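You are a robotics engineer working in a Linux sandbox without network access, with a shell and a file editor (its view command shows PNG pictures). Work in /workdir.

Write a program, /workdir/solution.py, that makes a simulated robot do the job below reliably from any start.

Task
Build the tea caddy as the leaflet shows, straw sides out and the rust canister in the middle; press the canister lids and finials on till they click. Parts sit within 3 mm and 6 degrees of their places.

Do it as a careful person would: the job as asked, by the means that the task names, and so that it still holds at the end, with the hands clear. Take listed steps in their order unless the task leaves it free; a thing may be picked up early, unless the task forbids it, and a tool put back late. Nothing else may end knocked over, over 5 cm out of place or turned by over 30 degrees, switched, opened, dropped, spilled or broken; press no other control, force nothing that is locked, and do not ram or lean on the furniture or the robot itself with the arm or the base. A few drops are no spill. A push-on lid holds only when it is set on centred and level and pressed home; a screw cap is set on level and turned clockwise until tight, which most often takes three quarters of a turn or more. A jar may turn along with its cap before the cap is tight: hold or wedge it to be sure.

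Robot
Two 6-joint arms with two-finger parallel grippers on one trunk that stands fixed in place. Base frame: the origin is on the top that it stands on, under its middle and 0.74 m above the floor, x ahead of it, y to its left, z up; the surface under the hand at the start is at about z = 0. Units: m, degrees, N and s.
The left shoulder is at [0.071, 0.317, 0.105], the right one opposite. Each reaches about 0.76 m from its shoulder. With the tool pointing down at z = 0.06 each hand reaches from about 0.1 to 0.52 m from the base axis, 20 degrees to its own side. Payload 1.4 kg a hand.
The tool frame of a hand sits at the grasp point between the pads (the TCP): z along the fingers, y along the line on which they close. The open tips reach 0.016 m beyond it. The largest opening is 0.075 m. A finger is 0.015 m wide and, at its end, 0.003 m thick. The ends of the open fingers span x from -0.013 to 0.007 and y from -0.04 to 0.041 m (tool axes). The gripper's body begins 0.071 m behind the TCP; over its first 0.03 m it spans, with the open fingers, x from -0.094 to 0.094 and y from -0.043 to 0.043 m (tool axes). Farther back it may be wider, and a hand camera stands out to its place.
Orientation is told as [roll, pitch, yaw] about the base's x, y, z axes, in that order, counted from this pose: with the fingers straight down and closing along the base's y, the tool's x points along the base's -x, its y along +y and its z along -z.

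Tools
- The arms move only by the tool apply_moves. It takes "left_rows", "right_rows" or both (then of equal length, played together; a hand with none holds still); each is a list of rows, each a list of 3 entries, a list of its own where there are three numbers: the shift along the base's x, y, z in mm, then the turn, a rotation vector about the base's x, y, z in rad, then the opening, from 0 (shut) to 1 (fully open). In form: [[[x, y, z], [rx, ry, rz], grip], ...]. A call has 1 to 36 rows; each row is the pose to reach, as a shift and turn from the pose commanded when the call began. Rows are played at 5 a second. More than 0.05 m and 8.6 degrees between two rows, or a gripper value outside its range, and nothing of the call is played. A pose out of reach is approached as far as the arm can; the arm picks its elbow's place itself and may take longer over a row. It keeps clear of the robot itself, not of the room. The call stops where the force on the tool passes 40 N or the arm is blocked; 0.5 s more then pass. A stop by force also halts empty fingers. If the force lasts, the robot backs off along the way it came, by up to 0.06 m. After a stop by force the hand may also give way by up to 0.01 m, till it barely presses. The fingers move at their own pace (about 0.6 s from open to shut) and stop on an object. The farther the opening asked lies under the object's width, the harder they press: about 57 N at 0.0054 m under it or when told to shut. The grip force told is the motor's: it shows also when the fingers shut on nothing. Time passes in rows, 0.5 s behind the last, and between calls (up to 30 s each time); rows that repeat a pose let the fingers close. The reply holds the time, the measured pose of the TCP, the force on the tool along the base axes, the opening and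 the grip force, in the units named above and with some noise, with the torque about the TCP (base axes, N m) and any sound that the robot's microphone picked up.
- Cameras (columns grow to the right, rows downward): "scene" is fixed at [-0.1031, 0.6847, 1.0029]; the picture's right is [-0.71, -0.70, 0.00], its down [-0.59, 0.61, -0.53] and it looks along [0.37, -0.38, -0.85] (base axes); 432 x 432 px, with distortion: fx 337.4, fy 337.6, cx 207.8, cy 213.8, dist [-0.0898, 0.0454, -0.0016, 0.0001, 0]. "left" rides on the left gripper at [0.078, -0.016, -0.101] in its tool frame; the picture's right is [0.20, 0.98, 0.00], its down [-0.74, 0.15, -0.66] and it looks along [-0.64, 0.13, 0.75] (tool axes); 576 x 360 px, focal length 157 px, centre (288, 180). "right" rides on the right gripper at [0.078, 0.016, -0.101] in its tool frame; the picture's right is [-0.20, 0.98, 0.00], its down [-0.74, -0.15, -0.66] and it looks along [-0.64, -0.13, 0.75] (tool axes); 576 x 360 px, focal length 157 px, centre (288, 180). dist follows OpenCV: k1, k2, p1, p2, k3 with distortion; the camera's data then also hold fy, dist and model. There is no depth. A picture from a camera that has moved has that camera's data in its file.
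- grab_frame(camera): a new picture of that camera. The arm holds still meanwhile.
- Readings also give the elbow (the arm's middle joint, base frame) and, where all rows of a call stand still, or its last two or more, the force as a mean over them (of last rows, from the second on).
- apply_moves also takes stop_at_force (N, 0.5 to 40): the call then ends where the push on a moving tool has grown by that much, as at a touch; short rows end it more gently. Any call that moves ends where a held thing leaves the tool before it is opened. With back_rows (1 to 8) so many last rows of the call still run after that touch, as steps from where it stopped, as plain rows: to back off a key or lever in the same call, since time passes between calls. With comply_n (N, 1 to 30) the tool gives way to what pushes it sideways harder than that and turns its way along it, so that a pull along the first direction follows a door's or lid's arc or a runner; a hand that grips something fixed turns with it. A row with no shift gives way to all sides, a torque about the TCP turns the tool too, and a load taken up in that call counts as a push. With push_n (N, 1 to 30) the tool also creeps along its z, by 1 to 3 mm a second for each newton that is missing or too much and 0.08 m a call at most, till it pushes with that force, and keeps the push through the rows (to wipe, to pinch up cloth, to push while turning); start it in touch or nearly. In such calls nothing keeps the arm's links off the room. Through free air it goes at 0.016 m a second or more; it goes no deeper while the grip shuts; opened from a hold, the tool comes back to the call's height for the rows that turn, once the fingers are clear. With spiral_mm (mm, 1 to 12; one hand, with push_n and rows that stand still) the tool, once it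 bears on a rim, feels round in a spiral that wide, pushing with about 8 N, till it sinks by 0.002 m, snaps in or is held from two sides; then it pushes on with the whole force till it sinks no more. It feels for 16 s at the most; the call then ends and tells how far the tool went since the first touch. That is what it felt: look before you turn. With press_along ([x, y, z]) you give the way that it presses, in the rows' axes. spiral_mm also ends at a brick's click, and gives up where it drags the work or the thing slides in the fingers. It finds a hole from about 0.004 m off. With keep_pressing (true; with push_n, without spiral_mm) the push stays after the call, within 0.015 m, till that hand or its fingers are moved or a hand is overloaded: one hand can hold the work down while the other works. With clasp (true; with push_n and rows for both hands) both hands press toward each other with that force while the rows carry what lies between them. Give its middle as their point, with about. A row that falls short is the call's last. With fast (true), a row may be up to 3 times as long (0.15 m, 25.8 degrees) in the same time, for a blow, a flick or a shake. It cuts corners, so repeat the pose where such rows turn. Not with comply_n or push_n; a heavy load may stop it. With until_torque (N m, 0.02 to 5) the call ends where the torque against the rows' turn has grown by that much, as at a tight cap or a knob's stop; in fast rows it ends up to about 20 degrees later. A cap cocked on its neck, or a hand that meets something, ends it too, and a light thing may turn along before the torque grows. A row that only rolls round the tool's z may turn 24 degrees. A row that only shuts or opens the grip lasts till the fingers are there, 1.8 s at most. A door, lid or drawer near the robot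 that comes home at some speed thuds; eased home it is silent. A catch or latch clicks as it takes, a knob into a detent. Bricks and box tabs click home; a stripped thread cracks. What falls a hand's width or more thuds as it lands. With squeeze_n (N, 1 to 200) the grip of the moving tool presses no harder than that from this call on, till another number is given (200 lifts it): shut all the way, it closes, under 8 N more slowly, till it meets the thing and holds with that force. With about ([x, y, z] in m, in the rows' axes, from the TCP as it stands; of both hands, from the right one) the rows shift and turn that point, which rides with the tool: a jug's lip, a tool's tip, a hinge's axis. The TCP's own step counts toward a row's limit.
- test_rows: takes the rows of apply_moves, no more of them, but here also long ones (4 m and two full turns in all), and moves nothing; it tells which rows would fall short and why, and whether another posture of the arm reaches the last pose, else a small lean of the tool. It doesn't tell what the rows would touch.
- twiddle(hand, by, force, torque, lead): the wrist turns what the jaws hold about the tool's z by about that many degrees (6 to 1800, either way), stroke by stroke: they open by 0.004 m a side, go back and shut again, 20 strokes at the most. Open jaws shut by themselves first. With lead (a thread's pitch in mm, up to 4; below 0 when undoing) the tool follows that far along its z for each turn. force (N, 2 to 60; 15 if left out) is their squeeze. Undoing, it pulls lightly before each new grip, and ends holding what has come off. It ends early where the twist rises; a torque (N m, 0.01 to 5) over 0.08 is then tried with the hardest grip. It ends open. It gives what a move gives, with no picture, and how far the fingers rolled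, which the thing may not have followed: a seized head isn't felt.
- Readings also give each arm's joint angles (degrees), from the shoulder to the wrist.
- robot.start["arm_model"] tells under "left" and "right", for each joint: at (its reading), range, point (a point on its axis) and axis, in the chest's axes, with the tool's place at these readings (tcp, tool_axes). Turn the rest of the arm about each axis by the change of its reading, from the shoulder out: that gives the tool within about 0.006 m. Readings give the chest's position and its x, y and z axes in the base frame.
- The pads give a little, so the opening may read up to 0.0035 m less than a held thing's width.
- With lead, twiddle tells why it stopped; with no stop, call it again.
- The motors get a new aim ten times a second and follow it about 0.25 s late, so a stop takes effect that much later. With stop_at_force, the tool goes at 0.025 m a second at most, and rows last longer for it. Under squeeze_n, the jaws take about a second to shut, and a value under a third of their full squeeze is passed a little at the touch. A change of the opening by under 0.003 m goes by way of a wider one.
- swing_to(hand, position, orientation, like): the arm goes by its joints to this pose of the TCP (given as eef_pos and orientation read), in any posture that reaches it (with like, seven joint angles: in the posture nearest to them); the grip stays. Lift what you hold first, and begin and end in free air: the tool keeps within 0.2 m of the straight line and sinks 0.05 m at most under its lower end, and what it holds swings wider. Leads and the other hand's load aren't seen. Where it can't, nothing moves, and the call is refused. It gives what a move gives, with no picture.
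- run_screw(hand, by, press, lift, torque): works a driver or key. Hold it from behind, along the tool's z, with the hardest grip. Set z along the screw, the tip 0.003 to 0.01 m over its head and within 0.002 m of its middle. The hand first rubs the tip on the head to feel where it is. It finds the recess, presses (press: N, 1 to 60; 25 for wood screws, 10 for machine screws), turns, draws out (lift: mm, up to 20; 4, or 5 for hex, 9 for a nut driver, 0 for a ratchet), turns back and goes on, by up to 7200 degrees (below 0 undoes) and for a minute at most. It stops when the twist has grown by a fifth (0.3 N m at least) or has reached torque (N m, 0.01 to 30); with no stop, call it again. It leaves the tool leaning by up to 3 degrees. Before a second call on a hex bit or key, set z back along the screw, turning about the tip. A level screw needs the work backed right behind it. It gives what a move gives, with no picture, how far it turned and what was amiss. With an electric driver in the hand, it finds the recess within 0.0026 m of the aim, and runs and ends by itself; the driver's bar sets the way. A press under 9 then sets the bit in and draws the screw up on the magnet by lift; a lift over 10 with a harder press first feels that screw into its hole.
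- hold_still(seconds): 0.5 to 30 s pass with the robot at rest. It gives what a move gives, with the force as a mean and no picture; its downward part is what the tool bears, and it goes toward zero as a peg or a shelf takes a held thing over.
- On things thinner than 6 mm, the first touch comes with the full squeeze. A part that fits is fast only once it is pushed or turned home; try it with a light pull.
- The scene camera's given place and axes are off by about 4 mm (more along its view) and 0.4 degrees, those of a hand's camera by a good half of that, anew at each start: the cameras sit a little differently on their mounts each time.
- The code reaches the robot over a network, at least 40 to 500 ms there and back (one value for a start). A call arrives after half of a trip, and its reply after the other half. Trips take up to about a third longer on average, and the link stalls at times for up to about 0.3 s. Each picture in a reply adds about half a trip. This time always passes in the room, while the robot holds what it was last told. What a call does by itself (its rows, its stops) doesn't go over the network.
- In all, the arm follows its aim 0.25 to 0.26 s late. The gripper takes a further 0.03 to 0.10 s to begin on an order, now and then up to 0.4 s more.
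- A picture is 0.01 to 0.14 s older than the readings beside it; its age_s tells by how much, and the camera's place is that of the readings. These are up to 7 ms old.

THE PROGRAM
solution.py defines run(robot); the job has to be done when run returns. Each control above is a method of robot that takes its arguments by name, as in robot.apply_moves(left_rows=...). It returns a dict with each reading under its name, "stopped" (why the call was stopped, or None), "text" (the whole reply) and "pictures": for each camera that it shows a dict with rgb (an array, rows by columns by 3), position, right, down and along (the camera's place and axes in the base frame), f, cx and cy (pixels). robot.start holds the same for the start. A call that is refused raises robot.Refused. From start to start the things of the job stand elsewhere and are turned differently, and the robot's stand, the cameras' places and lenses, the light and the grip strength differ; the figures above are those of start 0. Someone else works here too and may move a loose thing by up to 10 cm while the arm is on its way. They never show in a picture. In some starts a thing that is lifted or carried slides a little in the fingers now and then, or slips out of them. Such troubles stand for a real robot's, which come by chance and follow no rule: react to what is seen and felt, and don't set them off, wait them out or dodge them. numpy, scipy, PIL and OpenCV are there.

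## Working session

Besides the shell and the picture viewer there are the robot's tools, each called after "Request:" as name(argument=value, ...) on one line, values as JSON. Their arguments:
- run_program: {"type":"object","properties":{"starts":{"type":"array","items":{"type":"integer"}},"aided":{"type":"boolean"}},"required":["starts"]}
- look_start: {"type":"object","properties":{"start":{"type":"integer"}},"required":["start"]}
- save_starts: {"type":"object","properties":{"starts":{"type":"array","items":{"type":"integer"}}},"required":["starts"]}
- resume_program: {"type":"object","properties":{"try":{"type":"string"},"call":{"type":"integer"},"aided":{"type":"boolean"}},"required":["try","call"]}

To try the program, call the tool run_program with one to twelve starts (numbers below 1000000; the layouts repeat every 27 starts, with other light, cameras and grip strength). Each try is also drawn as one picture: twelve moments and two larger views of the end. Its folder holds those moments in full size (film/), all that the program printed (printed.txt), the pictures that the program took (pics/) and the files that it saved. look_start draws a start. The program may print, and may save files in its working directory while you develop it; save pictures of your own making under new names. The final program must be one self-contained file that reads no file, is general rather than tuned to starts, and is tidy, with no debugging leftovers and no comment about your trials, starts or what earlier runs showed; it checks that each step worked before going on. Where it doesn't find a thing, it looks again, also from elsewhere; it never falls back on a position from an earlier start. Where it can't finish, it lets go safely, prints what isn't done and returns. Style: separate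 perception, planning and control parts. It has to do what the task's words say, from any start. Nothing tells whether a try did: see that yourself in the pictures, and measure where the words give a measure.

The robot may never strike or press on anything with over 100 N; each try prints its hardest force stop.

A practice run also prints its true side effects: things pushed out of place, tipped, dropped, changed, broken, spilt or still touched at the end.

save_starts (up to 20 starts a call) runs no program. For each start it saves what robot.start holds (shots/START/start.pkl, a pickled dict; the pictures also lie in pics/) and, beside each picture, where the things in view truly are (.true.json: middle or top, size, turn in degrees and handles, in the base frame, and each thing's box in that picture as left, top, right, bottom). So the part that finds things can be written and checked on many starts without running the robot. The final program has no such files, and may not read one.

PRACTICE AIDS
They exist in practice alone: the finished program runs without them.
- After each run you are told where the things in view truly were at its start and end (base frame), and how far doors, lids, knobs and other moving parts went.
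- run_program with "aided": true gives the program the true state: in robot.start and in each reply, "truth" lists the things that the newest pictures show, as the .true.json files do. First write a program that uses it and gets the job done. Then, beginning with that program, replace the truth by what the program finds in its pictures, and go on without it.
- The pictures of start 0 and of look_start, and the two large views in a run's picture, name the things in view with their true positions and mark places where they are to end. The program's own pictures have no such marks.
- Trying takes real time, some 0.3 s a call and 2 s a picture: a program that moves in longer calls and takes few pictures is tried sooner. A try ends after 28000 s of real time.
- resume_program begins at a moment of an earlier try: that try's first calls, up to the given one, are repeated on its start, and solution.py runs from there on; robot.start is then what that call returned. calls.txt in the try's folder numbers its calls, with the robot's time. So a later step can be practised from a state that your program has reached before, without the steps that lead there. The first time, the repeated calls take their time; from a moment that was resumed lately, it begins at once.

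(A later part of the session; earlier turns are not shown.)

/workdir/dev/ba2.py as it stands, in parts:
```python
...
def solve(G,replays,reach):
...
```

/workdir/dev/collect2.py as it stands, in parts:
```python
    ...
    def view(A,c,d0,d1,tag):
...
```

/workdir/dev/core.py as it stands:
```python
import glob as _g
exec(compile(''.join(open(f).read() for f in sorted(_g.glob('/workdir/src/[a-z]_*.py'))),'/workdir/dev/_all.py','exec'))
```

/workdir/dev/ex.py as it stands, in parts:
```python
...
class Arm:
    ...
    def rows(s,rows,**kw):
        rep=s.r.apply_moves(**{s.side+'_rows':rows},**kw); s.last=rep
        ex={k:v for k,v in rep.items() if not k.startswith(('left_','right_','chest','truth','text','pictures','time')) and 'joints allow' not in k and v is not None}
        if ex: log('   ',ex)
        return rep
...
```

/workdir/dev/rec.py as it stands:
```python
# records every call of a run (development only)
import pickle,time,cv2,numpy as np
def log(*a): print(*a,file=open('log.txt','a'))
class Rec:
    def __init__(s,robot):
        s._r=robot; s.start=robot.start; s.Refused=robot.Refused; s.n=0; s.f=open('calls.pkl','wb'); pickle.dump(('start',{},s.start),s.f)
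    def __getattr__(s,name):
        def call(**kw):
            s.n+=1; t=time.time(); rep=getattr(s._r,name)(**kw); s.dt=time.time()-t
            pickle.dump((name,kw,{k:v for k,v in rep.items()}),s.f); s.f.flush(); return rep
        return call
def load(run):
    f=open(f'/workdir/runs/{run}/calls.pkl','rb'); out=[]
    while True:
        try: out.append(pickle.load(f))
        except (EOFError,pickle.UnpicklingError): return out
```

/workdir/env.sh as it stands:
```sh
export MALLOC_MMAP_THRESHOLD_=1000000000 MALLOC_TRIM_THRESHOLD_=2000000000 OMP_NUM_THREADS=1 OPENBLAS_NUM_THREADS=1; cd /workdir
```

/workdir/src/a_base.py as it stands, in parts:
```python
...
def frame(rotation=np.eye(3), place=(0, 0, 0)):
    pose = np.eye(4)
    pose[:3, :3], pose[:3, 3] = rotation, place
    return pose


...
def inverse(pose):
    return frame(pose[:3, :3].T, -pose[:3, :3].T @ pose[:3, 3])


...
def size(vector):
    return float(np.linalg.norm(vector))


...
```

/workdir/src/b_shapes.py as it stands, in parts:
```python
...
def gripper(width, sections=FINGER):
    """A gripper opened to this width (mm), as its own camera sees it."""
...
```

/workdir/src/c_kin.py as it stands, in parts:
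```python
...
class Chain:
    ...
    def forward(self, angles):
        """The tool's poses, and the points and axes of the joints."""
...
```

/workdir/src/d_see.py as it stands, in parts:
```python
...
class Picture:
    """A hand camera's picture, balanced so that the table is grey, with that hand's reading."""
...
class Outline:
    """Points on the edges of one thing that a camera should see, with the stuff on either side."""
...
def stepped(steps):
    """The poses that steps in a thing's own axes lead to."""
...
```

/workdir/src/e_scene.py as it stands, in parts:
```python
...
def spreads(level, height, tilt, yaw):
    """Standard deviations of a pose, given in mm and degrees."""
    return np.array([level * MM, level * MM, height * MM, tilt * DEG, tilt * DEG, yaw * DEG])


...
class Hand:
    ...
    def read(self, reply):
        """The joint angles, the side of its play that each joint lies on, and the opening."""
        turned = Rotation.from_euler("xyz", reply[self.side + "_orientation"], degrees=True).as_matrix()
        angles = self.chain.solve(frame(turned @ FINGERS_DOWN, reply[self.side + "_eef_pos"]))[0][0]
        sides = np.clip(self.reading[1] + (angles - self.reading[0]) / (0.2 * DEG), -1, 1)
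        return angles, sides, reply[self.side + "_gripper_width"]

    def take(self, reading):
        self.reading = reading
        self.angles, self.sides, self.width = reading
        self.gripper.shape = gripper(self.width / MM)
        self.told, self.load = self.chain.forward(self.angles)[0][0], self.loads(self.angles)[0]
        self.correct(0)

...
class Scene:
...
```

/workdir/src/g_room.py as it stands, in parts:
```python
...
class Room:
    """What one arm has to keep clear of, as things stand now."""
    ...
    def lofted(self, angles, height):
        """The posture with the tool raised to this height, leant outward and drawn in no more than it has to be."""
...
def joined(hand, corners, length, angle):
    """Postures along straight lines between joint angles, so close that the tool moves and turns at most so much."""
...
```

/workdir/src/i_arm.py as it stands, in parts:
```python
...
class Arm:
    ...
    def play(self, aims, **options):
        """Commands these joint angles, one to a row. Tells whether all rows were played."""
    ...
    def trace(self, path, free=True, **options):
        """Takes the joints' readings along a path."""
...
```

```bash
cd /workdir; . ./env.sh; cat > dev/t9.py <<'E'
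from dv import *
from rec import load
calls=load('009_start0'); sc=Scene(calls[0][2]); V={}
f=open('/workdir/runs/009_start0/views.pkl','rb')
while True:
    try: v=pickle.load(f); V[v[0]]=v
    except EOFError: break
print({k:v for k,v in calls[44][2].items() if k not in('pictures',)}); print({k:v for k,v in calls[47][2]['pictures']['left'].items() if k!='rgb'}, calls[47][2].keys())
h=sc.hands['left']; last=None; rows=[]
for n,(name,kw,rep) in enumerate(calls):
    if name=='apply_moves' and 'left_rows' in kw: h.take(h.read(rep)); last=rep
    if name=='grab_frame' and n in V and V[n][1]=='left' and n<160:
        shot=rep['pictures']['left']; p=Picture(shot,h); cam=V[n][2]; TH={k.name:k for k in [PLINTHS,RACKS,CAPS,POSTS,COLLARS,FINIALS,SUNBURSTS,LEAFLETS]+CANISTERS+list(PANELS.values())}
        placed=[(q,TH[nm].shape) for nm,q,_ in V[n][5]]+[(V[n][3],gripper(V[n][4]*1000))]
        if size(V[n][3][:2,3]-placed[0][0][:2,3])>.08: continue
        o=Outline(p,cam,placed,0); view=inverse(cam)@placed[0][0]; st,inf,sh=o.fit(view,np.diag(spreads(5,5,2,2)**2),np.zeros(6),(2,1.5,1.5))
        tool=inverse(view@stepped(st))@inverse(cam)@V[n][3]  # tool in plinth
        fk=h.chain.forward(np.radians(last['left_joint angles'])[JOINTS])[0][0]
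        cp=frame(Rotation.from_matrix(np.transpose([shot['right'],shot['down'],shot['along']])).as_matrix(),shot['position'])@inverse(h.camera.local)
        rows.append((n,placed[0][0]@tool,h.told,fk,cp,np.sqrt(np.diag(np.linalg.inv(inf)))))
U=np.r_[[1000]*3,[1/DEG]*3]
for a,b in zip(rows,rows[1:]):
    d=[gap(x,y)*U for x,y in zip(a[1:5],b[1:5])]
    if size(d[0][:3])<20: print(a[0],b[0],'vis',d[0],'pose',d[1]-d[0],'fk',d[2]-d[0],'cam',d[3]-d[0])
print(rows[2][5]*U)
E
cd dev; python t9.py
```

```text
{'stopped': None, 'text': "time: 128.5\nleft_eef_pos: [0.3812, 0.1874, 0.0556]\nleft_orientation: [-1.7, -0.6, 20.5]\nleft_force: [-1.5, -0.2, -1.2]\nleft_moment: [-0.06, -0.01, 0.03]\nleft_gripper_width: 0.0389\nleft_finger_force: 57.3\nleft_joint angles: [14.5, 22.8, 0.0, 92.9, 62.8, 88.9, 35.0]\nleft_elbow: [0.1788, 0.2694, 0.3474]\nright_eef_pos: [0.2032, -0.1313, 0.2649]\nright_orientation: [-0.1, -35.7, 50.0]\nright_force: [-1.1, 0.8, -0.6]\nright_moment: [0.01, -0.03, 0.0]\nright_gripper_width: 0.075\nright_finger_force: 0.1\nright_joint angles: [49.7, -25.0, 0.0, 94.7, 74.7, 89.9, -0.2]\nright_elbow: [0.0013, -0.3692, 0.3457]\nleft joints allow a turn about the tool's z of: [160.0, -80.0]\nchest position: [-0.0, -0.0001, 0.105]\nchest axes: [[1.0, 0.0, 0.0], [0.0, 1.0, 0.0], [0.0, 0.0, 1.0]]", 'time': 128.5, 'left_eef_pos': [0.3812, 0.1874, 0.0556], 'left_orientation': [-1.7, -0.6, 20.5], 'left_force': [-1.5, -0.2, -1.2], 'left_moment': [-0.06, -0.01, 0.03], 'left_gripper_width': 0.0389, 'left_finger_force': 57.3, 'left_joint angles': [14.5, 22.8, 0.0, 92.9, 62.8, 88.9, 35.0], 'left_elbow': [0.1788, 0.2694, 0.3474], 'right_eef_pos': [0.2032, -0.1313, 0.2649], 'right_orientation': [-0.1, -35.7, 50.0], 'right_force': [-1.1, 0.8, -0.6], 'right_moment': [0.01, -0.03,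 0.0], 'right_gripper_width': 0.075, 'right_finger_force': 0.1, 'right_joint angles': [49.7, -25.0, 0.0, 94.7, 74.7, 89.9, -0.2], 'right_elbow': [0.0013, -0.3692, 0.3457], "left joints allow a turn about the tool's z of": [160.0, -80.0], 'chest position': [-0.0, -0.0001, 0.105], 'chest axes': [[1.0, 0.0, 0.0], [0.0, 1.0, 0.0], [0.0, 0.0, 1.0]]}
{'position': array([0.31, 0.15, 0.16]), 'right': array([-0.54,  0.84, -0.04]), 'down': array([0.62, 0.42, 0.66]), 'along': array([ 0.58,  0.33, -0.75]), 'f': 157.1, 'cx': 288.0, 'cy': 180.0, 'age_s': 0.033} dict_keys(['stopped', 'text', 'taken', 'pictures'])
42 47 vis [-2.18 -0.73 -8.67 -0.04  0.04 -0.32] pose [-0.02  0.93 -0.13 -0.03  0.15  0.12] fk [ 0.05  1.04 -0.01 -0.01  0.18  0.22] cam [-0.12  1.    0.46  0.02  0.03  0.16]
47 50 vis [ 0.05 -0.21 -0.61 -0.02  0.25 -0.02] pose [-0.05 -0.29 -0.09  0.05 -0.03  0.02] fk [-0.4  -0.61 -0.03 -0.02 -0.03 -0.08] cam [ 0.07  0.22 -0.32 -0.02 -0.    0.09]
50 56 vis [-0.23 -0.14 -6.05 -0.23 -0.3   0.01] pose [ 0.43  0.24 -0.25 -0.07 -0.03  0.19] fk [ 0.68  0.66 -0.49 -0.06 -0.04  0.19] cam [ 0.06 -0.26 -0.25 -0.04 -0.02  0.05]
70 75 vis [-1.43  2.55 -8.91  0.15 -0.08  0.41] pose [ 0.43 -0.15 -0.4   0.08 -0.13  0.05] fk [ 0.24 -0.07 -0.03 -0.03 -0.06  0.13] cam [ 0.01 -0.05  0.03  0.01 -0.04  0.05]
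75 80 vis [-1.59  0.09 -0.64  0.25  0.6   0.05] pose [-0.01 -0.09  0.14 -0.05  0.08  0.03] fk [-0.26  0.23 -0.39  0.05  0.04 -0.03] cam [ 0.03  0.32 -0.37 -0.01  0.01 -0.01]
80 90 vis [ 3.46 -1.01 -6.37 -0.38 -0.78  0.15] pose [ 0.24  0.81 -0.22 -0.03  0.09  0.03] fk [ 0.48  0.75 -0.09 -0.04  0.08  0.01] cam [ 0.11  0.46  0.2  -0.01  0.03  0.04]
104 108 vis [-3.51  0.64 -4.17  0.82 -0.13 -0.33] pose [ 0.01  0.86  0.06  0.06 -0.04  0.22] fk [ 0.15  0.78  0.39  0.05 -0.07  0.23] cam [ 0.2   0.91 -0.11  0.05 -0.01  0.29]
108 109 vis [ 0.01  0.06 -0.03  0.    0.01 -0.  ] pose [-0.01 -0.06  0.03 -0.   -0.01  0.  ] fk [-0.01 -0.06  0.03 -0.   -0.01  0.  ] cam [-0.02 -0.06  0.03 -0.   -0.01  0.  ]
109 115 vis [-0.38  0.55 -6.05 -0.18 -0.5   0.06] pose [ 0.18 -0.45 -0.55 -0.02  0.05  0.04] fk [-0.1   0.07 -0.84  0.05  0.13  0.04] cam [ 0.08 -0.24 -0.3   0.07  0.06 -0.02]
118 130 vis [ -1.72   5.42  13.34  -9.92   9.43 134.06] pose [ 1.83  2.47  4.59 -2.83  1.08 -0.57] fk [ 1.43  2.17  4.57 -2.76  1.14 -0.63] cam [ 0.52  1.29  4.57 -2.89  1.09 -0.61]
130 135 vis [-1.82 -1.63 -6.01 -0.26 -0.6   0.16] pose [-0.28 -0.37  0.01 -0.06  0.01 -0.14] fk [-0.21 -0.18  0.    0.04 -0.02 -0.13] cam [-0.14 -0.26  0.19 -0.04  0.02 -0.07]
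135 140 vis [ 0.73  0.47 -1.27  0.03 -0.26 -0.13] pose [0.27 0.53 0.57 0.06 0.   0.16] fk [ 0.29  0.6   0.44 -0.05 -0.04  0.24] cam [ 0.14  0.71 -0.08  0.05  0.04  0.14]
140 155 vis [ 0.97 -0.72 -8.31 -2.6  -0.81  1.16] pose [-0.57 -0.68 -1.49  0.19  0.13 -0.35] fk [-0.2  -0.49 -1.41  0.31  0.14 -0.35] cam [-0.31 -0.8  -1.06  0.23  0.04 -0.32]
155 158 vis [-1.94  0.22  0.06  2.    1.2  -1.11] pose [ 0.94  0.18  1.14 -0.18 -0.07  0.28] fk [ 0.56  0.29  1.38 -0.19 -0.06  0.26] cam [ 0.73  0.19  1.36 -0.19 -0.03  0.18]
[0.14 0.15 0.26 0.16 0.18 0.12]
```

```bash
cd /workdir; . ./env.sh; cat > solution.py <<'E'
import sys,time,pickle; sys.path.insert(0,'/workdir/dev')
from core import *
from rec import *
def run(robot):
    sc=Scene(robot.start); a=Arm(robot,sc,'left'); h=a.hand; rng=np.random.default_rng(1); out=[]
    a.trace(joined(h,[h.angles,Room(sc,h,OPEN).lofted(h.angles,.17)],.02,7*DEG)[1:])
    for base in ([10,-5,95,78,90,30],[-10,25,85,40,100,-60]):
        base=np.array(base)*DEG; a.trace(joined(h,[h.angles,base],.02,7*DEG)[1:])
        for rep in range(7):
            for name,prof in (('j.7',[.7]*3+[0]),('j1.2',[1.2]*3+[0]),('j2',[2]*3+[0]),('r2',[2,2,2,1.6,1.2,.8,.4,0]),('r3',[3,3,3,2,1,0]),('slow',[1.5,1.5]+list(np.linspace(1.5,0,13))),('dith',[1,1,-.85,-.85,.7,.7,-.6,-.6,.5,.5,-.4,-.4,.3,.3,0])):
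                s=np.array([1,-1,1,-1,1,1]) if rep%2 else np.array([-1,1,-1,1,-1,-1]); s=s*(rng.choice([-1,1],6) if rep>3 else 1)
                g=base+rng.normal(size=6)*.2*DEG; a.play([g+s*p*DEG for p in prof]); r=a.reply
                d=dict(base=base,name=name,s=s,g=g,q=h.angles,ja=np.radians(r['left_joint angles'])[JOINTS])
                if rep<2:
                    shot=robot.grab_frame(camera='left')['pictures']['left']
                    d['cam']=h.chain.solve(frame(Rotation.from_matrix(np.transpose([shot['right'],shot['down'],shot['along']])).as_matrix(),shot['position'])@inverse(h.camera.local))[0][0]
                if rep<3:
                    r=robot.hold_still(seconds=1); d['q2']=h.read(r)[0]; d['ja2']=np.radians(r['left_joint angles'])[JOINTS]
                out.append(d)
    pickle.dump(out,open('out.pkl','wb'))
E
```

```text
(no output)
```

Request:
run_program(starts=[0,3])

```text
start 0: the program crashed; ended at 156 s after 84 calls; force stops 0; side effects: none; picture: runs/010_start0/film.png
truly, at the start (base frame, m): caddy plinth middle [0.337, 0.208, 0.048], turned -24.0 degrees; teal tea canister middle [0.248, 0.655, 0.021], turned 79.0 degrees; rust tea canister middle [0.473, 0.558, 0.021], turned -1.0 degrees; golden tea canister middle [0.466, 0.636, 0.021], turned -29.0 degrees; grooved post middle [0.167, 0.587, 0.03], turned 61.0 degrees; grooved post middle [0.352, 0.724, 0.03], turned -54.0 degrees; grooved post middle [0.627, 0.568, 0.03], turned -30.0 degrees; grooved post middle [0.278, 0.373, 0.03], turned 7.0 degrees; short straw panel middle [0.199, 0.467, 0.035], turned -78.0 degrees; short straw panel middle [0.238, 0.476, 0.035], turned -78.0 degrees; long straw panel middle [0.277, 0.484, 0.035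], turned -78.0 degrees; long straw panel middle [0.316, 0.492, 0.035], turned -78.0 degrees; caddy collar middle [0.302, -0.051, 0.005], turned -91.0 degrees; sunburst lid middle [0.45, -0.014, 0.016], turned -88.0 degrees; canister lid middle [0.328, -0.205, 0.006], turned 166.0 degrees; canister lid middle [0.57, -0.1, 0.006], turned -73.0 degrees
truly, at the end (base frame, m): caddy plinth middle [0.337, 0.208, 0.048], turned -24.0 degrees; teal tea canister middle [0.248, 0.655, 0.021], turned 79.0 degrees; rust tea canister middle [0.473, 0.558, 0.021], turned -1.0 degrees; golden tea canister middle [0.466, 0.636, 0.021], turned -29.0 degrees; grooved post middle [0.167, 0.587, 0.03], turned 61.0 degrees; grooved post middle [0.352, 0.724, 0.03], turned -54.0 degrees; grooved post middle [0.627, 0.568, 0.03], turned -30.0 degrees; grooved post middle [0.278, 0.373, 0.03], turned 7.0 degrees; short straw panel middle [0.199, 0.467, 0.035], turned -78.0 degrees; short straw panel middle [0.238, 0.476, 0.035], turned -78.0 degrees; long straw panel middle [0.277, 0.484, 0.035], turned -78.0 degrees; long straw panel middle [0.316, 0.492, 0.035], turned -78.0 degrees; caddy collar middle [0.302, -0.051, 0.005], turned -91.0 degrees; sunburst lid middle [0.45, -0.014, 0.016], turned -88.0 degrees; canister lid middle [0.328, -0.205, 0.006], turned 166.0 degrees; canister lid middle [0.57, -0.1, 0.006], turned -73.0 degrees
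Traceback (most recent call last):
  File "solution.py", line 12, in run
    g=base+rng.normal(size=6)*.2*DEG; a.play([g+s*p*DEG for p in prof]); r=a.reply
                                      ~~~~~~^^^^^^^^^^^^^^^^^^^^^^^^^^^
  File "/workdir/dev/_all.py", line 1304, in play
Refused: row 1 steps farther than a row can; nothing moved

start 3: the program crashed; ended at 148 s after 84 calls; force stops 0; side effects: none; picture: runs/010_start3/film.png
truly, at the start (base frame, m): caddy plinth middle [0.34, 0.23, 0.048], turned -90.0 degrees; teal tea canister middle [0.361, 0.682, 0.021], turned -61.0 degrees; rust tea canister middle [0.512, 0.736, 0.021], turned 90.0 degrees; golden tea canister middle [0.064, 0.619, 0.021], turned 0.0 degrees; grooved post middle [0.606, 0.597, 0.03], turned 116.0 degrees; grooved post middle [0.443, 0.515, 0.03], turned -119.0 degrees; grooved post middle [0.499, 0.324, 0.03], turned -73.0 degrees; grooved post middle [0.343, 0.374, 0.03], turned 72.0 degrees; short straw panel middle [0.249, 0.503, 0.035], turned -87.0 degrees; short straw panel middle [0.289, 0.505, 0.035], turned -87.0 degrees; long straw panel middle [0.329, 0.507, 0.035], turned -87.0 degrees; long straw panel middle [0.369, 0.509, 0.035], turned -87.0 degrees; caddy collar middle [0.241, -0.042, 0.005], turned -83.0 degrees; sunburst lid middle [0.556, -0.012, 0.016], turned 11.0 degrees; canister lid middle [0.455, -0.144, 0.006], turned -60.0 degrees; canister lid middle [0.295, -0.294, 0.006], turned 21.0 degrees
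truly, at the end (base frame, m): caddy plinth middle [0.34, 0.23, 0.048], turned -90.0 degrees; teal tea canister middle [0.361, 0.682, 0.021], turned -61.0 degrees; rust tea canister middle [0.512, 0.736, 0.021], turned 90.0 degrees; grooved post middle [0.606, 0.597, 0.03], turned 116.0 degrees; grooved post middle [0.443, 0.515, 0.03], turned -119.0 degrees; grooved post middle [0.499, 0.324, 0.03], turned -73.0 degrees; grooved post middle [0.343, 0.374, 0.03], turned 72.0 degrees; short straw panel middle [0.249, 0.503, 0.035], turned -87.0 degrees; short straw panel middle [0.289, 0.505, 0.035], turned -87.0 degrees; long straw panel middle [0.329, 0.507, 0.035], turned -87.0 degrees; long straw panel middle [0.369, 0.509, 0.035], turned -87.0 degrees; caddy collar middle [0.241, -0.042, 0.005], turned -83.0 degrees; sunburst lid middle [0.556, -0.012, 0.016], turned 11.0 degrees; canister lid middle [0.455, -0.144, 0.006], turned -60.0 degrees; canister lid middle [0.295, -0.294, 0.006], turned 21.0 degrees; canister lid middle [0.524, -0.304, 0.006], turned 22.0 degrees
Traceback (most recent call last):
  File "solution.py", line 12, in run
    g=base+rng.normal(size=6)*.2*DEG; a.play([g+s*p*DEG for p in prof]); r=a.reply
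                                      ~~~~~~^^^^^^^^^^^^^^^^^^^^^^^^^^^
  File "/workdir/dev/_all.py", line 1304, in play
Refused: row 1 steps farther than a row can; nothing moved
```

```bash
cd /workdir; cat env.sh; ls; ls src dev runs; wc -l src/*.py; cat solution.py
```

```text
export MALLOC_MMAP_THRESHOLD_=1000000000 MALLOC_TRIM_THRESHOLD_=2000000000 OMP_NUM_THREADS=1 OPENBLAS_NUM_THREADS=1; cd /workdir
dev
env.sh
pics
runs
shots
solution.py
src
start0
stats.py
v
vr.py
vv.py
dev:
G.pkl
__pycache__
ba.py
ba2.py
collect2.py
core.py
crops.py
cs.py
dv.py
ed.py
ex.py
fd.py
fg.py
geo.py
jt.py
kin.py
lf.py
pl.py
pnp.pkl
pnp2.pkl
pshapes.py
rec.py
sv.py
t1.py
t2.py
t3.py
t4.py
t5.py
t6.py
t7.py
t8.py
t9.py
tr.py
views.py

runs:
003_start0
004_start0
005_start1
005_start13
005_start3
006_start13
007_start13
008_start0
008_start18
008_start2
008_start21
008_start5
008_start9
009_start0
010_start0
010_start3

src:
a_base.py
b_shapes.py
b_thekinds.py
c_kin.py
d_see.py
e_scene.py
f_find.py
g_room.py
h_plan.py
i_arm.py
j_job.py
  241 src/a_base.py
   86 src/b_shapes.py
   70 src/b_thekinds.py
   70 src/c_kin.py
  175 src/d_see.py
  206 src/e_scene.py
  143 src/f_find.py
  113 src/g_room.py
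  164 src/h_plan.py
   95 src/i_arm.py
  206 src/j_job.py
 1569 total
import sys,time,pickle; sys.path.insert(0,'/workdir/dev')
from core import *
from rec import *
def run(robot):
    sc=Scene(robot.start); a=Arm(robot,sc,'left'); h=a.hand; rng=np.random.default_rng(1); out=[]
    a.trace(joined(h,[h.angles,Room(sc,h,OPEN).lofted(h.angles,.17)],.02,7*DEG)[1:])
    for base in ([10,-5,95,78,90,30],[-10,25,85,40,100,-60]):
        base=np.array(base)*DEG; a.trace(joined(h,[h.angles,base],.02,7*DEG)[1:])
        for rep in range(7):
            for name,prof in (('j.7',[.7]*3+[0]),('j1.2',[1.2]*3+[0]),('j2',[2]*3+[0]),('r2',[2,2,2,1.6,1.2,.8,.4,0]),('r3',[3,3,3,2,1,0]),('slow',[1.5,1.5]+list(np.linspace(1.5,0,13))),('dith',[1,1,-.85,-.85,.7,.7,-.6,-.6,.5,.5,-.4,-.4,.3,.3,0])):
                s=np.array([1,-1,1,-1,1,1]) if rep%2 else np.array([-1,1,-1,1,-1,-1]); s=s*(rng.choice([-1,1],6) if rep>3 else 1)
                g=base+rng.normal(size=6)*.2*DEG; a.play([g+s*p*DEG for p in prof]); r=a.reply
                d=dict(base=base,name=name,s=s,g=g,q=h.angles,ja=np.radians(r['left_joint angles'])[JOINTS])
                if rep<2:
                    shot=robot.grab_frame(camera='left')['pictures']['left']
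                    d['cam']=h.chain.solve(frame(Rotation.from_matrix(np.transpose([shot['right'],shot['down'],shot['along']])).as_matrix(),shot['position'])@inverse(h.camera.local))[0][0]
                if rep<3:
                    r=robot.hold_still(seconds=1); d['q2']=h.read(r)[0]; d['ja2']=np.radians(r['left_joint angles'])[JOINTS]
                out.append(d)
    pickle.dump(out,open('out.pkl','wb'))
```

```bash
cd /workdir; cat src/a_base.py src/b_shapes.py src/b_thekinds.py
```

```text
"""Builds the tea caddy with two soft arms, guided by the cameras on their hands.

The file has six parts: geometry, shapes of the things, kinematics, perception,
planning, control, and at the end the job itself. Lengths are metres and angles
radians, except in the tables of shapes, which are in millimetres.
"""
import functools
import itertools

import cv2
import numpy as np
from scipy.spatial.transform import Rotation

MM = 0.001
DEG = np.pi / 180


# =============================================================================
# Geometry
# =============================================================================

def skew(v):
    return np.array([[0, -v[2], v[1]], [v[2], 0, -v[0]], [-v[1], v[0], 0]])


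def turn(vector):
    """The rotation matrix of a rotation vector."""
    angle = np.linalg.norm(vector)
    k = skew(np.divide(vector, max(angle, 1e-12)))
    return np.eye(3) + np.sin(angle) * k + (1 - np.cos(angle)) * k @ k


def turn_of(matrix):
    return Rotation.from_matrix(matrix).as_rotvec()


def frame(rotation=np.eye(3), place=(0, 0, 0)):
    pose = np.eye(4)
    pose[:3, :3], pose[:3, 3] = rotation, place
    return pose


def upright(x=0.0, y=0.0, z=0.0, yaw=0.0):
    return frame(turn([0, 0, yaw]), (x, y, z))


def inverse(pose):
    return frame(pose[:3, :3].T, -pose[:3, :3].T @ pose[:3, 3])


def apply(pose, points):
    return np.asarray(points) @ pose[:3, :3].T + pose[:3, 3]


def nudged(pose, step):
    """The pose shifted by step[:3] and turned by step[3:] about its own origin."""
    return frame(turn(step[3:]) @ pose[:3, :3], pose[:3, 3] + step[:3])


def gap(start, goal):
    """The step that nudges one pose onto another."""
    return np.r_[goal[:3, 3] - start[:3, 3], turn_of(goal[:3, :3] @ start[:3, :3].T)]


def raised(poses, height):
    poses = poses.copy()
    poses[..., 2, 3] += height
    return poses


def pivot(point):
    """Maps a step about this point to the same motion told about the origin."""
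    matrix = np.eye(6)
    matrix[:3, 3:] = skew(point)
    return matrix


def in_axes(pose):
    """Maps a step in the pose's own axes to the same motion told about the origin."""
    return pivot(pose[:3, 3]) @ np.kron(np.eye(2), pose[:3, :3])


def yaw_of(pose):
    return np.arctan2(pose[1, 0], pose[0, 0])


def wrap(angle, period=2 * np.pi):
    return (angle + period / 2) % period - period / 2


def unit(vectors):
    return vectors / np.maximum(np.linalg.norm(vectors, axis=-1, keepdims=True), 1e-12)


def size(vector):
    return float(np.linalg.norm(vector))


FINGERS_DOWN = np.diag([-1.0, 1.0, -1.0])


class Solid:
    """A convex solid, the meet of the half-spaces normals . x <= offsets."""
    bore = 0.0

    def hit(self, eye, rays):
        """Which rays hit the solid, how far off, and the surface's normal there."""
        slope = rays @ self.normals.T
        crossing = (self.offsets - self.normals @ eye) / np.where(abs(slope) < 1e-9, 1e-9, slope)
        entries = np.where(slope <= -1e-9, crossing, -9.0)
        near, normal = entries.max(1), self.normals[entries.argmax(1)]
        far = np.where(slope > -1e-9, crossing, 9.0).min(1)
        if self.bore:
            start, flat = (eye - self.centre)[:2], rays[:, :2]
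            a, b = (flat * flat).sum(1) + 1e-12, flat @ start
            root = np.sqrt(np.maximum(b * b - a * (start @ start - self.bore ** 2), 0))
            wall = (root - b) / a
            hollow = ((-root - b) / a < near) & (near < wall)
            near = np.where(hollow, wall, near)
            inward = np.c_[-(start + flat * wall[:, None]) / self.bore, np.zeros(len(rays))]
            normal = np.where(hollow[:, None], inward, normal)
        return (near < far) & (near > 0), near, normal


def corner_distance(beyond):
    """The distance from a solid, given the distances beyond its square-set faces; below 0 inside."""
    return np.linalg.norm(np.maximum(beyond, 0), axis=-1) + np.minimum(beyond.max(-1), 0)


def along(a, b, step):
    """Evenly spread points on a straight edge, and its direction at each."""
    count = max(1, round(size(b - a) / step))
    return a + np.outer((np.arange(count) + 0.5) / count, b - a), np.tile(unit(b - a), (count, 1))


class Block(Solid):
    """A box, or a wedge between two level rectangles (x0, x1, y0, y1), in mm."""
    EDGES = [(i, (i + 1) % 4, 4, i) for i in range(4)] + [(i + 4, (i + 1) % 4 + 4, 5, i) for i in range(4)] \
        + [(i, i + 4, (i - 1) % 4, i) for i in range(4)]

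    def __init__(self, stuff, z0, z1, low, high=None, traced=True):
        self.stuff, self.traced = stuff, traced
        c = np.array([(r[i], r[j], z) for r, z in ((low, z0), (high or low, z1))
                      for i, j in ((0, 2), (1, 2), (1, 3), (0, 3))]) * MM
        sides = [unit(np.cross(c[(i + 1) % 4] - c[i], c[i + 4] - c[i])) for i in range(4)]
        self.corners, self.normals = c, np.array(sides + [(0, 0, -1), (0, 0, 1)])
        self.offsets = (self.normals * c[[0, 1, 2, 3, 0, 4]]).sum(1)
        self.centre = c.mean(0)
        self.radius = np.linalg.norm(c - self.centre, axis=1).max()

    def distance(self, points):
        return corner_distance(points @ self.normals.T - self.offsets)

    def edges(self, eye, step):
        facing = self.normals @ eye > self.offsets
        return [along(self.corners[a], self.corners[b], step)
                for a, b, f, g in self.EDGES if facing[f] or facing[g]]


class Round(Solid):
    """An upright cylinder, tube or cut cone, in mm."""

    def __init__(self, stuff, z0, z1, r0, r1=None, at=(0, 0), bore=0.0, traced=True):
        self.stuff, self.traced, self.bore = stuff, traced, bore * MM
        self.z, self.r = np.array([z0, z1]) * MM, np.array([r0, r1 or r0]) * MM
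        self.foot = np.r_[at, 0] * MM
        self.taper = (self.r[0] - self.r[1]) / (self.z[1] - self.z[0])
        angles = np.arange(24) * np.pi / 12
        sides = unit(np.c_[np.cos(angles), np.sin(angles), np.full(24, self.taper)])
        reach = (self.r[0] + self.taper * self.z[0]) / np.hypot(1, self.taper)
        self.normals = np.vstack([sides, (0, 0, -1), (0, 0, 1)])
        self.offsets = np.r_[reach + sides @ self.foot, -self.z[0], self.z[1]]
        self.centre = self.foot + (0, 0, self.z.mean())
        self.radius = 1.02 * np.hypot(self.r.max(), (self.z[1] - self.z[0]) / 2)

    def distance(self, points):
        z = points[..., 2]
        wall = np.linalg.norm(points[..., :2] - self.foot[:2], axis=-1) - self.r[0] + self.taper * (z - self.z[0])
        return corner_distance(np.stack([wall / np.hypot(1, self.taper), self.z[0] - z, z - self.z[1]], -1))

    def edges(self, eye, step):
        found = []
        for z, r in list(zip(self.z, self.r)) + [(z, self.bore) for z in self.z if self.bore]:
            count = max(6, int(2 * np.pi * r / step))
            a = (np.arange(count) + 0.5) * 2 * np.pi / count
            found.append((self.foot + np.c_[r * np.cos(a), r * np.sin(a), np.full(count, z)],
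                          np.c_[-np.sin(a), np.cos(a), np.zeros(count)]))
        eye = eye - self.foot
        graze = (self.r[0] - self.taper * (eye[2] - self.z[0])) / max(size(eye[:2]), 1e-9)
        for side in (-1, 1) if abs(graze) < 1 else ():
            a = np.arctan2(eye[1], eye[0]) + side * np.arccos(graze)
            ends = self.foot + np.c_[self.r * np.cos(a), self.r * np.sin(a), self.z]
            found.append(along(ends[0], ends[1], step))
        return found


class Shape:
    """Solids that move as one: those that are seen, and plainer ones to keep clear of."""

    def __init__(self, solids, hull=None):
        self.solids, self.hull = solids, hull or solids
        centres = np.array([s.centre for s in solids])
        self.centre = (centres.min(0) + centres.max(0)) / 2
        self.radius = max(size(s.centre - self.centre) + s.radius for s in solids + self.hull)

    def balls(self):
        """Small balls (x, y, z, radius) that fill the shape."""
        cell = max(2 * MM, self.radius / 35)
        axes = (np.arange(middle - self.radius, middle + self.radius, cell) for middle in self.centre)
        grid = np.stack(np.meshgrid(*axes), -1).reshape(-1, 3)
        inside = grid[np.min([solid.distance(grid) for solid in self.hull], 0) < 0]
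        cells = np.unique((inside - inside.min(0)) // (3.97 * max(cell, 2.5 * MM)), axis=0, return_inverse=True)[1].ravel()
        centres = np.transpose([np.bincount(cells, axis) for axis in inside.T]) / np.bincount(cells)[:, None]
        depths = -np.min([solid.distance(centres) for solid in self.hull], 0)
        return np.c_[centres, np.clip(depths + 1.5 * MM, 3 * MM, 7 * MM)]


def cast(eye, rays, placed):
    """Traces rays through (pose, shape) pairs: depth, stuff, normal and index of what each hits."""
    count = len(rays)
    depth, stuff = np.full(count, 9.0), np.zeros(count, int)
    normal, owner = np.zeros((count, 3)), np.full(count, -1)
    for index, (pose, shape) in enumerate(placed):
        chosen = grazing(apply(pose, shape.centre) - eye, shape.radius, rays)
        start, local = (eye - pose[:3, 3]) @ pose[:3, :3], rays[chosen] @ pose[:3, :3]
        for solid in shape.solids if len(chosen) else ():
            close = grazing(solid.centre - start, solid.radius, local)
            if len(close):
                hits, near, facing = solid.hit(start, local[close])
                hits &= near < depth[chosen[close]]
                close = chosen[close[hits]]
                depth[close], stuff[close], owner[close] = near[hits], solid.stuff, index
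                normal[close] = facing[hits] @ pose[:3, :3].T
    return depth, stuff, normal, owner


def grazing(centre, radius, rays):
    """The indices of the rays from the origin that pass through a ball."""
    beyond = centre @ centre - radius ** 2
    return np.flatnonzero(rays @ centre > (np.sqrt(beyond) if beyond > 0 else -9))


# =============================================================================
# Shapes of the things, in mm, each standing on z = 0
# =============================================================================

TABLE, DARK, WOOD, HOLE, BRASS, TEAL, RUST, GOLD, PALE, BOARD, PAPER = range(11)
TINTS = np.array([(0, 0, 0), (0, 0, -.25), (.48, -.08, -.08), (.58, -.2, -.36), (.63, .24, -.13), (-.43, .34, -.1),
                  (.65, -.19, -.15), (.57, .26, -.07), (.31, 0, .04), (.56, .1, -.12), (.08, .02, .14)])
CORNERS = [(1, 1), (-1, 1), (-1, -1), (1, -1)]


def square(x, y=None, at=(0, 0)):
    """A rectangle by its half widths."""
    return at[0] - x, at[0] + x, at[1] - (y or x), at[1] + (y or x)


RODS = [(80 * i, 50 * j) for i, j in CORNERS]
RINGS = [(-47, 0), (0, 0), (47, 0)]

PLINTH = Shape([Block(WOOD, 0, 16, square(99.4, 69.6))]
               + [Block(BRASS, 16, 74, square(3.6, at=rod)) for rod in RODS]
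               + [Round(BRASS, 74, 92.5, 2.9, at=rod) for rod in RODS]
               + [Round(BRASS, 16, 20.6, 23.4, at=ring, bore=21) for ring in RINGS],
               [Block(WOOD, 0, 16, square(100, 70)), Block(BRASS, 16, 20.6, square(70.5, 23.5))]
               + [Round(BRASS, 16, 96, 5, 4, at=rod) for rod in RODS])


def canister(stuff):
    return Shape([Round(BRASS, 0, 3, 20.15), Round(stuff, 3, 35.2, 20.15), Round(BRASS, 35.2, 42.3, 19.3, 18.3, bore=17.5),
                  Round(BRASS, 35.2, 35.3, 19.3, traced=False)], [Round(stuff, 0, 42.5, 20.4)])


def sheets(half, y=0, z=0):
    """The layers of a panel with its straw side towards -y."""
    return [Block(PALE, z, z + 58.5, square(half - 0.6, 2.27, (0, y))),
            Block(TEAL, z, z + 58.5, square(half - 0.6, 0.03, (0, y - 2.27)), traced=False),
            Block(BOARD, z, z + 58.5, square(half - 0.6, 0.03, (0, y + 2.27)), traced=False)]


def panel(half):
    return Shape(sheets(half), [Block(PALE, 0, 59, square(half, 2.5))])


CAP = Shape([Round(BRASS, 0, 9.3, 20.85), Round(BRASS, 9.3, 12, 20.85, 8, traced=False)], [Round(BRASS, 0, 12, 21.3)])
POST = Shape([Block(WOOD, 0, 59, square(4.2, at=(7.45 * i, 7.45 * j))) for i, j in CORNERS]
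             + [Block(WOOD, 0, 59, square(8.25, 3.25)), Block(WOOD, 0, 59, square(3.25, 8.25)),
                Block(HOLE, 59, 59.05, square(4.27))], [Block(WOOD, 0, 59.5, square(12))])
COLLAR_BARS = [(-93.75, 93.75, 38.25, 63.85), (-93.75, 93.75, -63.85, -38.25),
               (68.2, 93.75, -38.25, 38.25), (-93.75, -68.2, -38.25, 38.25)]
COLLAR = Shape([Block(WOOD, 0, 9.2, bar) for bar in COLLAR_BARS]
               + [Block(HOLE, 9.2, 9.25, square(3.9, at=rod)) for rod in RODS],
               [Block(WOOD, 0, 10, bar) for bar in COLLAR_BARS])
FINIAL = Shape([Round(BRASS, 0, 11.8, 7.05), Round(BRASS, 11.8, 16.5, 5, traced=False), Round(BRASS, 16.5, 21.8, 6.5, 1.9)],
               [Round(BRASS, 0, 23, 7.3)])
SUNBURST = Shape([Block(WOOD, 0, 4.4, square(67, 37.5)), Block(WOOD, 4.4, 11.4, square(70.2, 43.7)),
                  Block(TEAL, 11.4, 11.45, square(70.2, 43.7), traced=False),
                  Round(BRASS, 11.4, 18.8, 6, 9.5, traced=False), Round(BRASS, 18.8, 28.8, 9.55)],
                 [Block(TEAL, 0, 11.5, square(70.5, 44)), Round(BRASS, 11.5, 31, 9.8)])
SLOTS = [(41, -60, 5), (41, -20, 5), (71, 20, 5), (71, 60, 5)]
RACK = Shape([Block(BOARD, 0, 16.2, square(34.9, 76))])
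FULL_RACK = Shape(RACK.solids + [sheet for slot in SLOTS for sheet in sheets(*slot)])
LEAFLET = Shape([Block(PAPER, 0, 270, (0, 2, -210, 210), (125.5, 127.5, -210, 210))],
                [Block(PAPER, 0, 280, (-6, 190, -218, 218), (120, 140, -218, 218))])

OPEN = 0.075


# A finger's cross-sections in the tool's axes: z, back x, front x, thickness.
FINGER = [(-62, -85, 9, 24), (-50, -50, 9, 20.2), (-4.5, -20.4, 6.8, 4.6), (12, -7.8, 6.2, 3.5), (16, -2.6, 5.3, 2.2)]


def gripper(width, sections=FINGER):
    """A gripper opened to this width (mm), as its own camera sees it."""
    fingers = [Block(DARK, a[0], b[0], *((s[1], s[2], *sorted((way * width / 2, way * (width / 2 + s[3])))) for s in (a, b)),
                     traced=a[0] > -55) for a, b in zip(sections, sections[1:]) for way in (1, -1)]
    return Shape(fingers + [Block(DARK, -92, -62, (-90, 0, -45, 45), traced=False),
                            Block(DARK, -80, -62, (-90, 6, -width / 2 - 26, width / 2 + 26), traced=False),
                            Round(DARK, -200, -90, 32, at=(-44, 0), traced=False)])


MAST = Shape([Round(DARK, 0, 75, 58), Round(DARK, 75, 800, 40, at=(-12, 0))])
FOOT = Shape([Round(DARK, 0, 150, 50), Block(DARK, 0, 12, (-50, 40, -102, 102))])
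OTHER_HAND = Shape([Block(DARK, -140, 20, (-100, 110, -70, 70)), Round(DARK, -290, -140, 70, at=(-44, 0))])
WALL = Shape([Block(DARK, 0, 900, (0, 100, -1000, 1000))])
CLUTTER = Shape([Block(DARK, 0, 100, (-200, 900, -600, 1000))])


# =============================================================================
# Kinds of things: how they lie, and how they may be held
# =============================================================================

class Rest:
    """A way of lying on the table, with the heights (mm), turns (degrees) and stuffs by which to look for it."""

    def __init__(self, levels, yaws=(0,), pose=np.eye(4), stuffs=None):
        self.levels, self.yaws, self.pose, self.stuffs = np.array(levels) * MM, np.array(yaws) * DEG, pose, stuffs


def lying(height, length, period):
    """The rest of a long thing on its side, its axis at this height (mm)."""
    return Rest([height, 1.5 * height], range(0, period, 12), frame(turn([0, np.pi / 2, 0]), (-length / 2 * MM, 0, height * MM)))


def off_the_table(tools):
    """Poses of the tool, raised so far that the fingers keep just clear of z = 0."""
    outline = np.array([(x * MM, 0, z * MM, 1) for z, *ends, _ in FINGER for x in ends])
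    return raised(tools, np.maximum(0, 1.3 * MM - (tools[..., 2, :] @ outline.T).min(-1)))


def grips(point, depth, yaws=(0,), step=5, cost=0.0):
    """Poses of the tool in a thing's axes that have this point between the pads, `depth` beyond the TCP (mm)."""
    axes = [turn([0, 0, yaw * DEG]) @ turn([0, lean * DEG, 0]) @ FINGERS_DOWN for yaw in yaws for lean in range(-60, 61, step)]
    return [(off_the_table(frame(a, (np.array(point) - a[:, 2] * depth) * MM)), cost) for a in axes]


def spins(count):
    """The turns that leave a thing with so many equal sides as it was."""
    return [upright(yaw=2 * np.pi * i / count) for i in range(count)]


class Kind:
    """clarity is how well its edges show at best; width is how wide it is between the pads (mm)."""

    def __init__(self, name, shape, rests=(), turns=(np.eye(4),), holds=(), width=0, clarity=1.0):
        self.name, self.shape, self.rests, self.clarity = name, shape, rests, clarity
        self.turns, self.width = np.array(turns), width * MM
        self.grips, self.costs = np.array([pose for pose, _ in holds]), np.array([cost for _, cost in holds])


def canister_kind(name, stuff):
    return Kind(name + " canister", canister(stuff), [Rest([10, 25]), lying(20.2, 42, 360)], spins(24),
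                grips((0, 0, 24), 4) + grips((0, 0, 30), 11, cost=2)[:6], 40.6)


def panel_kind(name, half):
    return Kind(name + " panel", panel(half), [Rest([58], range(0, 360, 5), stuffs={PAPER})],
                holds=grips((0, 0, 50), 7, (0, 180)) + grips((0, 0, 38), 2, (0, 180), cost=1), width=5)


END_OVER_END = frame(turn([np.pi, 0, 0]), (0, 0, 59.5 * MM))

PLINTHS = Kind("plinth", PLINTH, [Rest([15], range(0, 180, 10))], spins(2))
LEAFLETS = Kind("leaflet", LEAFLET, [Rest([4], range(-88, 89, 4))], clarity=0.8)
FULL_RACKS = Kind("full rack", FULL_RACK, [Rest([63], range(0, 360, 5), stuffs={PAPER})], clarity=0.7)
RACKS = Kind("rack", RACK, [Rest([15], range(0, 180, 8))], spins(2))
CANISTERS = [canister_kind("teal", TEAL), canister_kind("rust", RUST), canister_kind("golden", GOLD)]
CAPS = Kind("canister lid", CAP, [Rest([7])], spins(24), grips((0, 0, 5), 12), 42)
POSTS = Kind("post", POST, [Rest([10, 30, 50], range(0, 90, 15)), lying(12, 59.5, 180)],
             spins(4) + [END_OVER_END @ spin for spin in spins(4)], 
             grips((0, 0, 42), 3) + grips((0, 0, 27), 0, cost=1) + grips((0, 0, 52), 11, cost=2), 24)
PANELS = {41: panel_kind("short", 41), 71: panel_kind("long", 71)}
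COLLARS = Kind("collar", COLLAR, [Rest([9], range(0, 180, 6))], spins(2), grips((0, 51, 5), 12, (0, 180)), 26)
FINIALS = Kind("finial", FINIAL, [Rest([8, 16]), lying(7.1, 22, 360)], spins(24), grips((0, 0, 7), 10), 14.4)
SUNBURSTS = Kind("sunburst lid", SUNBURST, [Rest([11], range(0, 180, 8), stuffs={TEAL, BRASS})], spins(2),
                 grips((0, 0, 24), 7, range(0, 180, 15), 10), 19.4, clarity=0.7)
```

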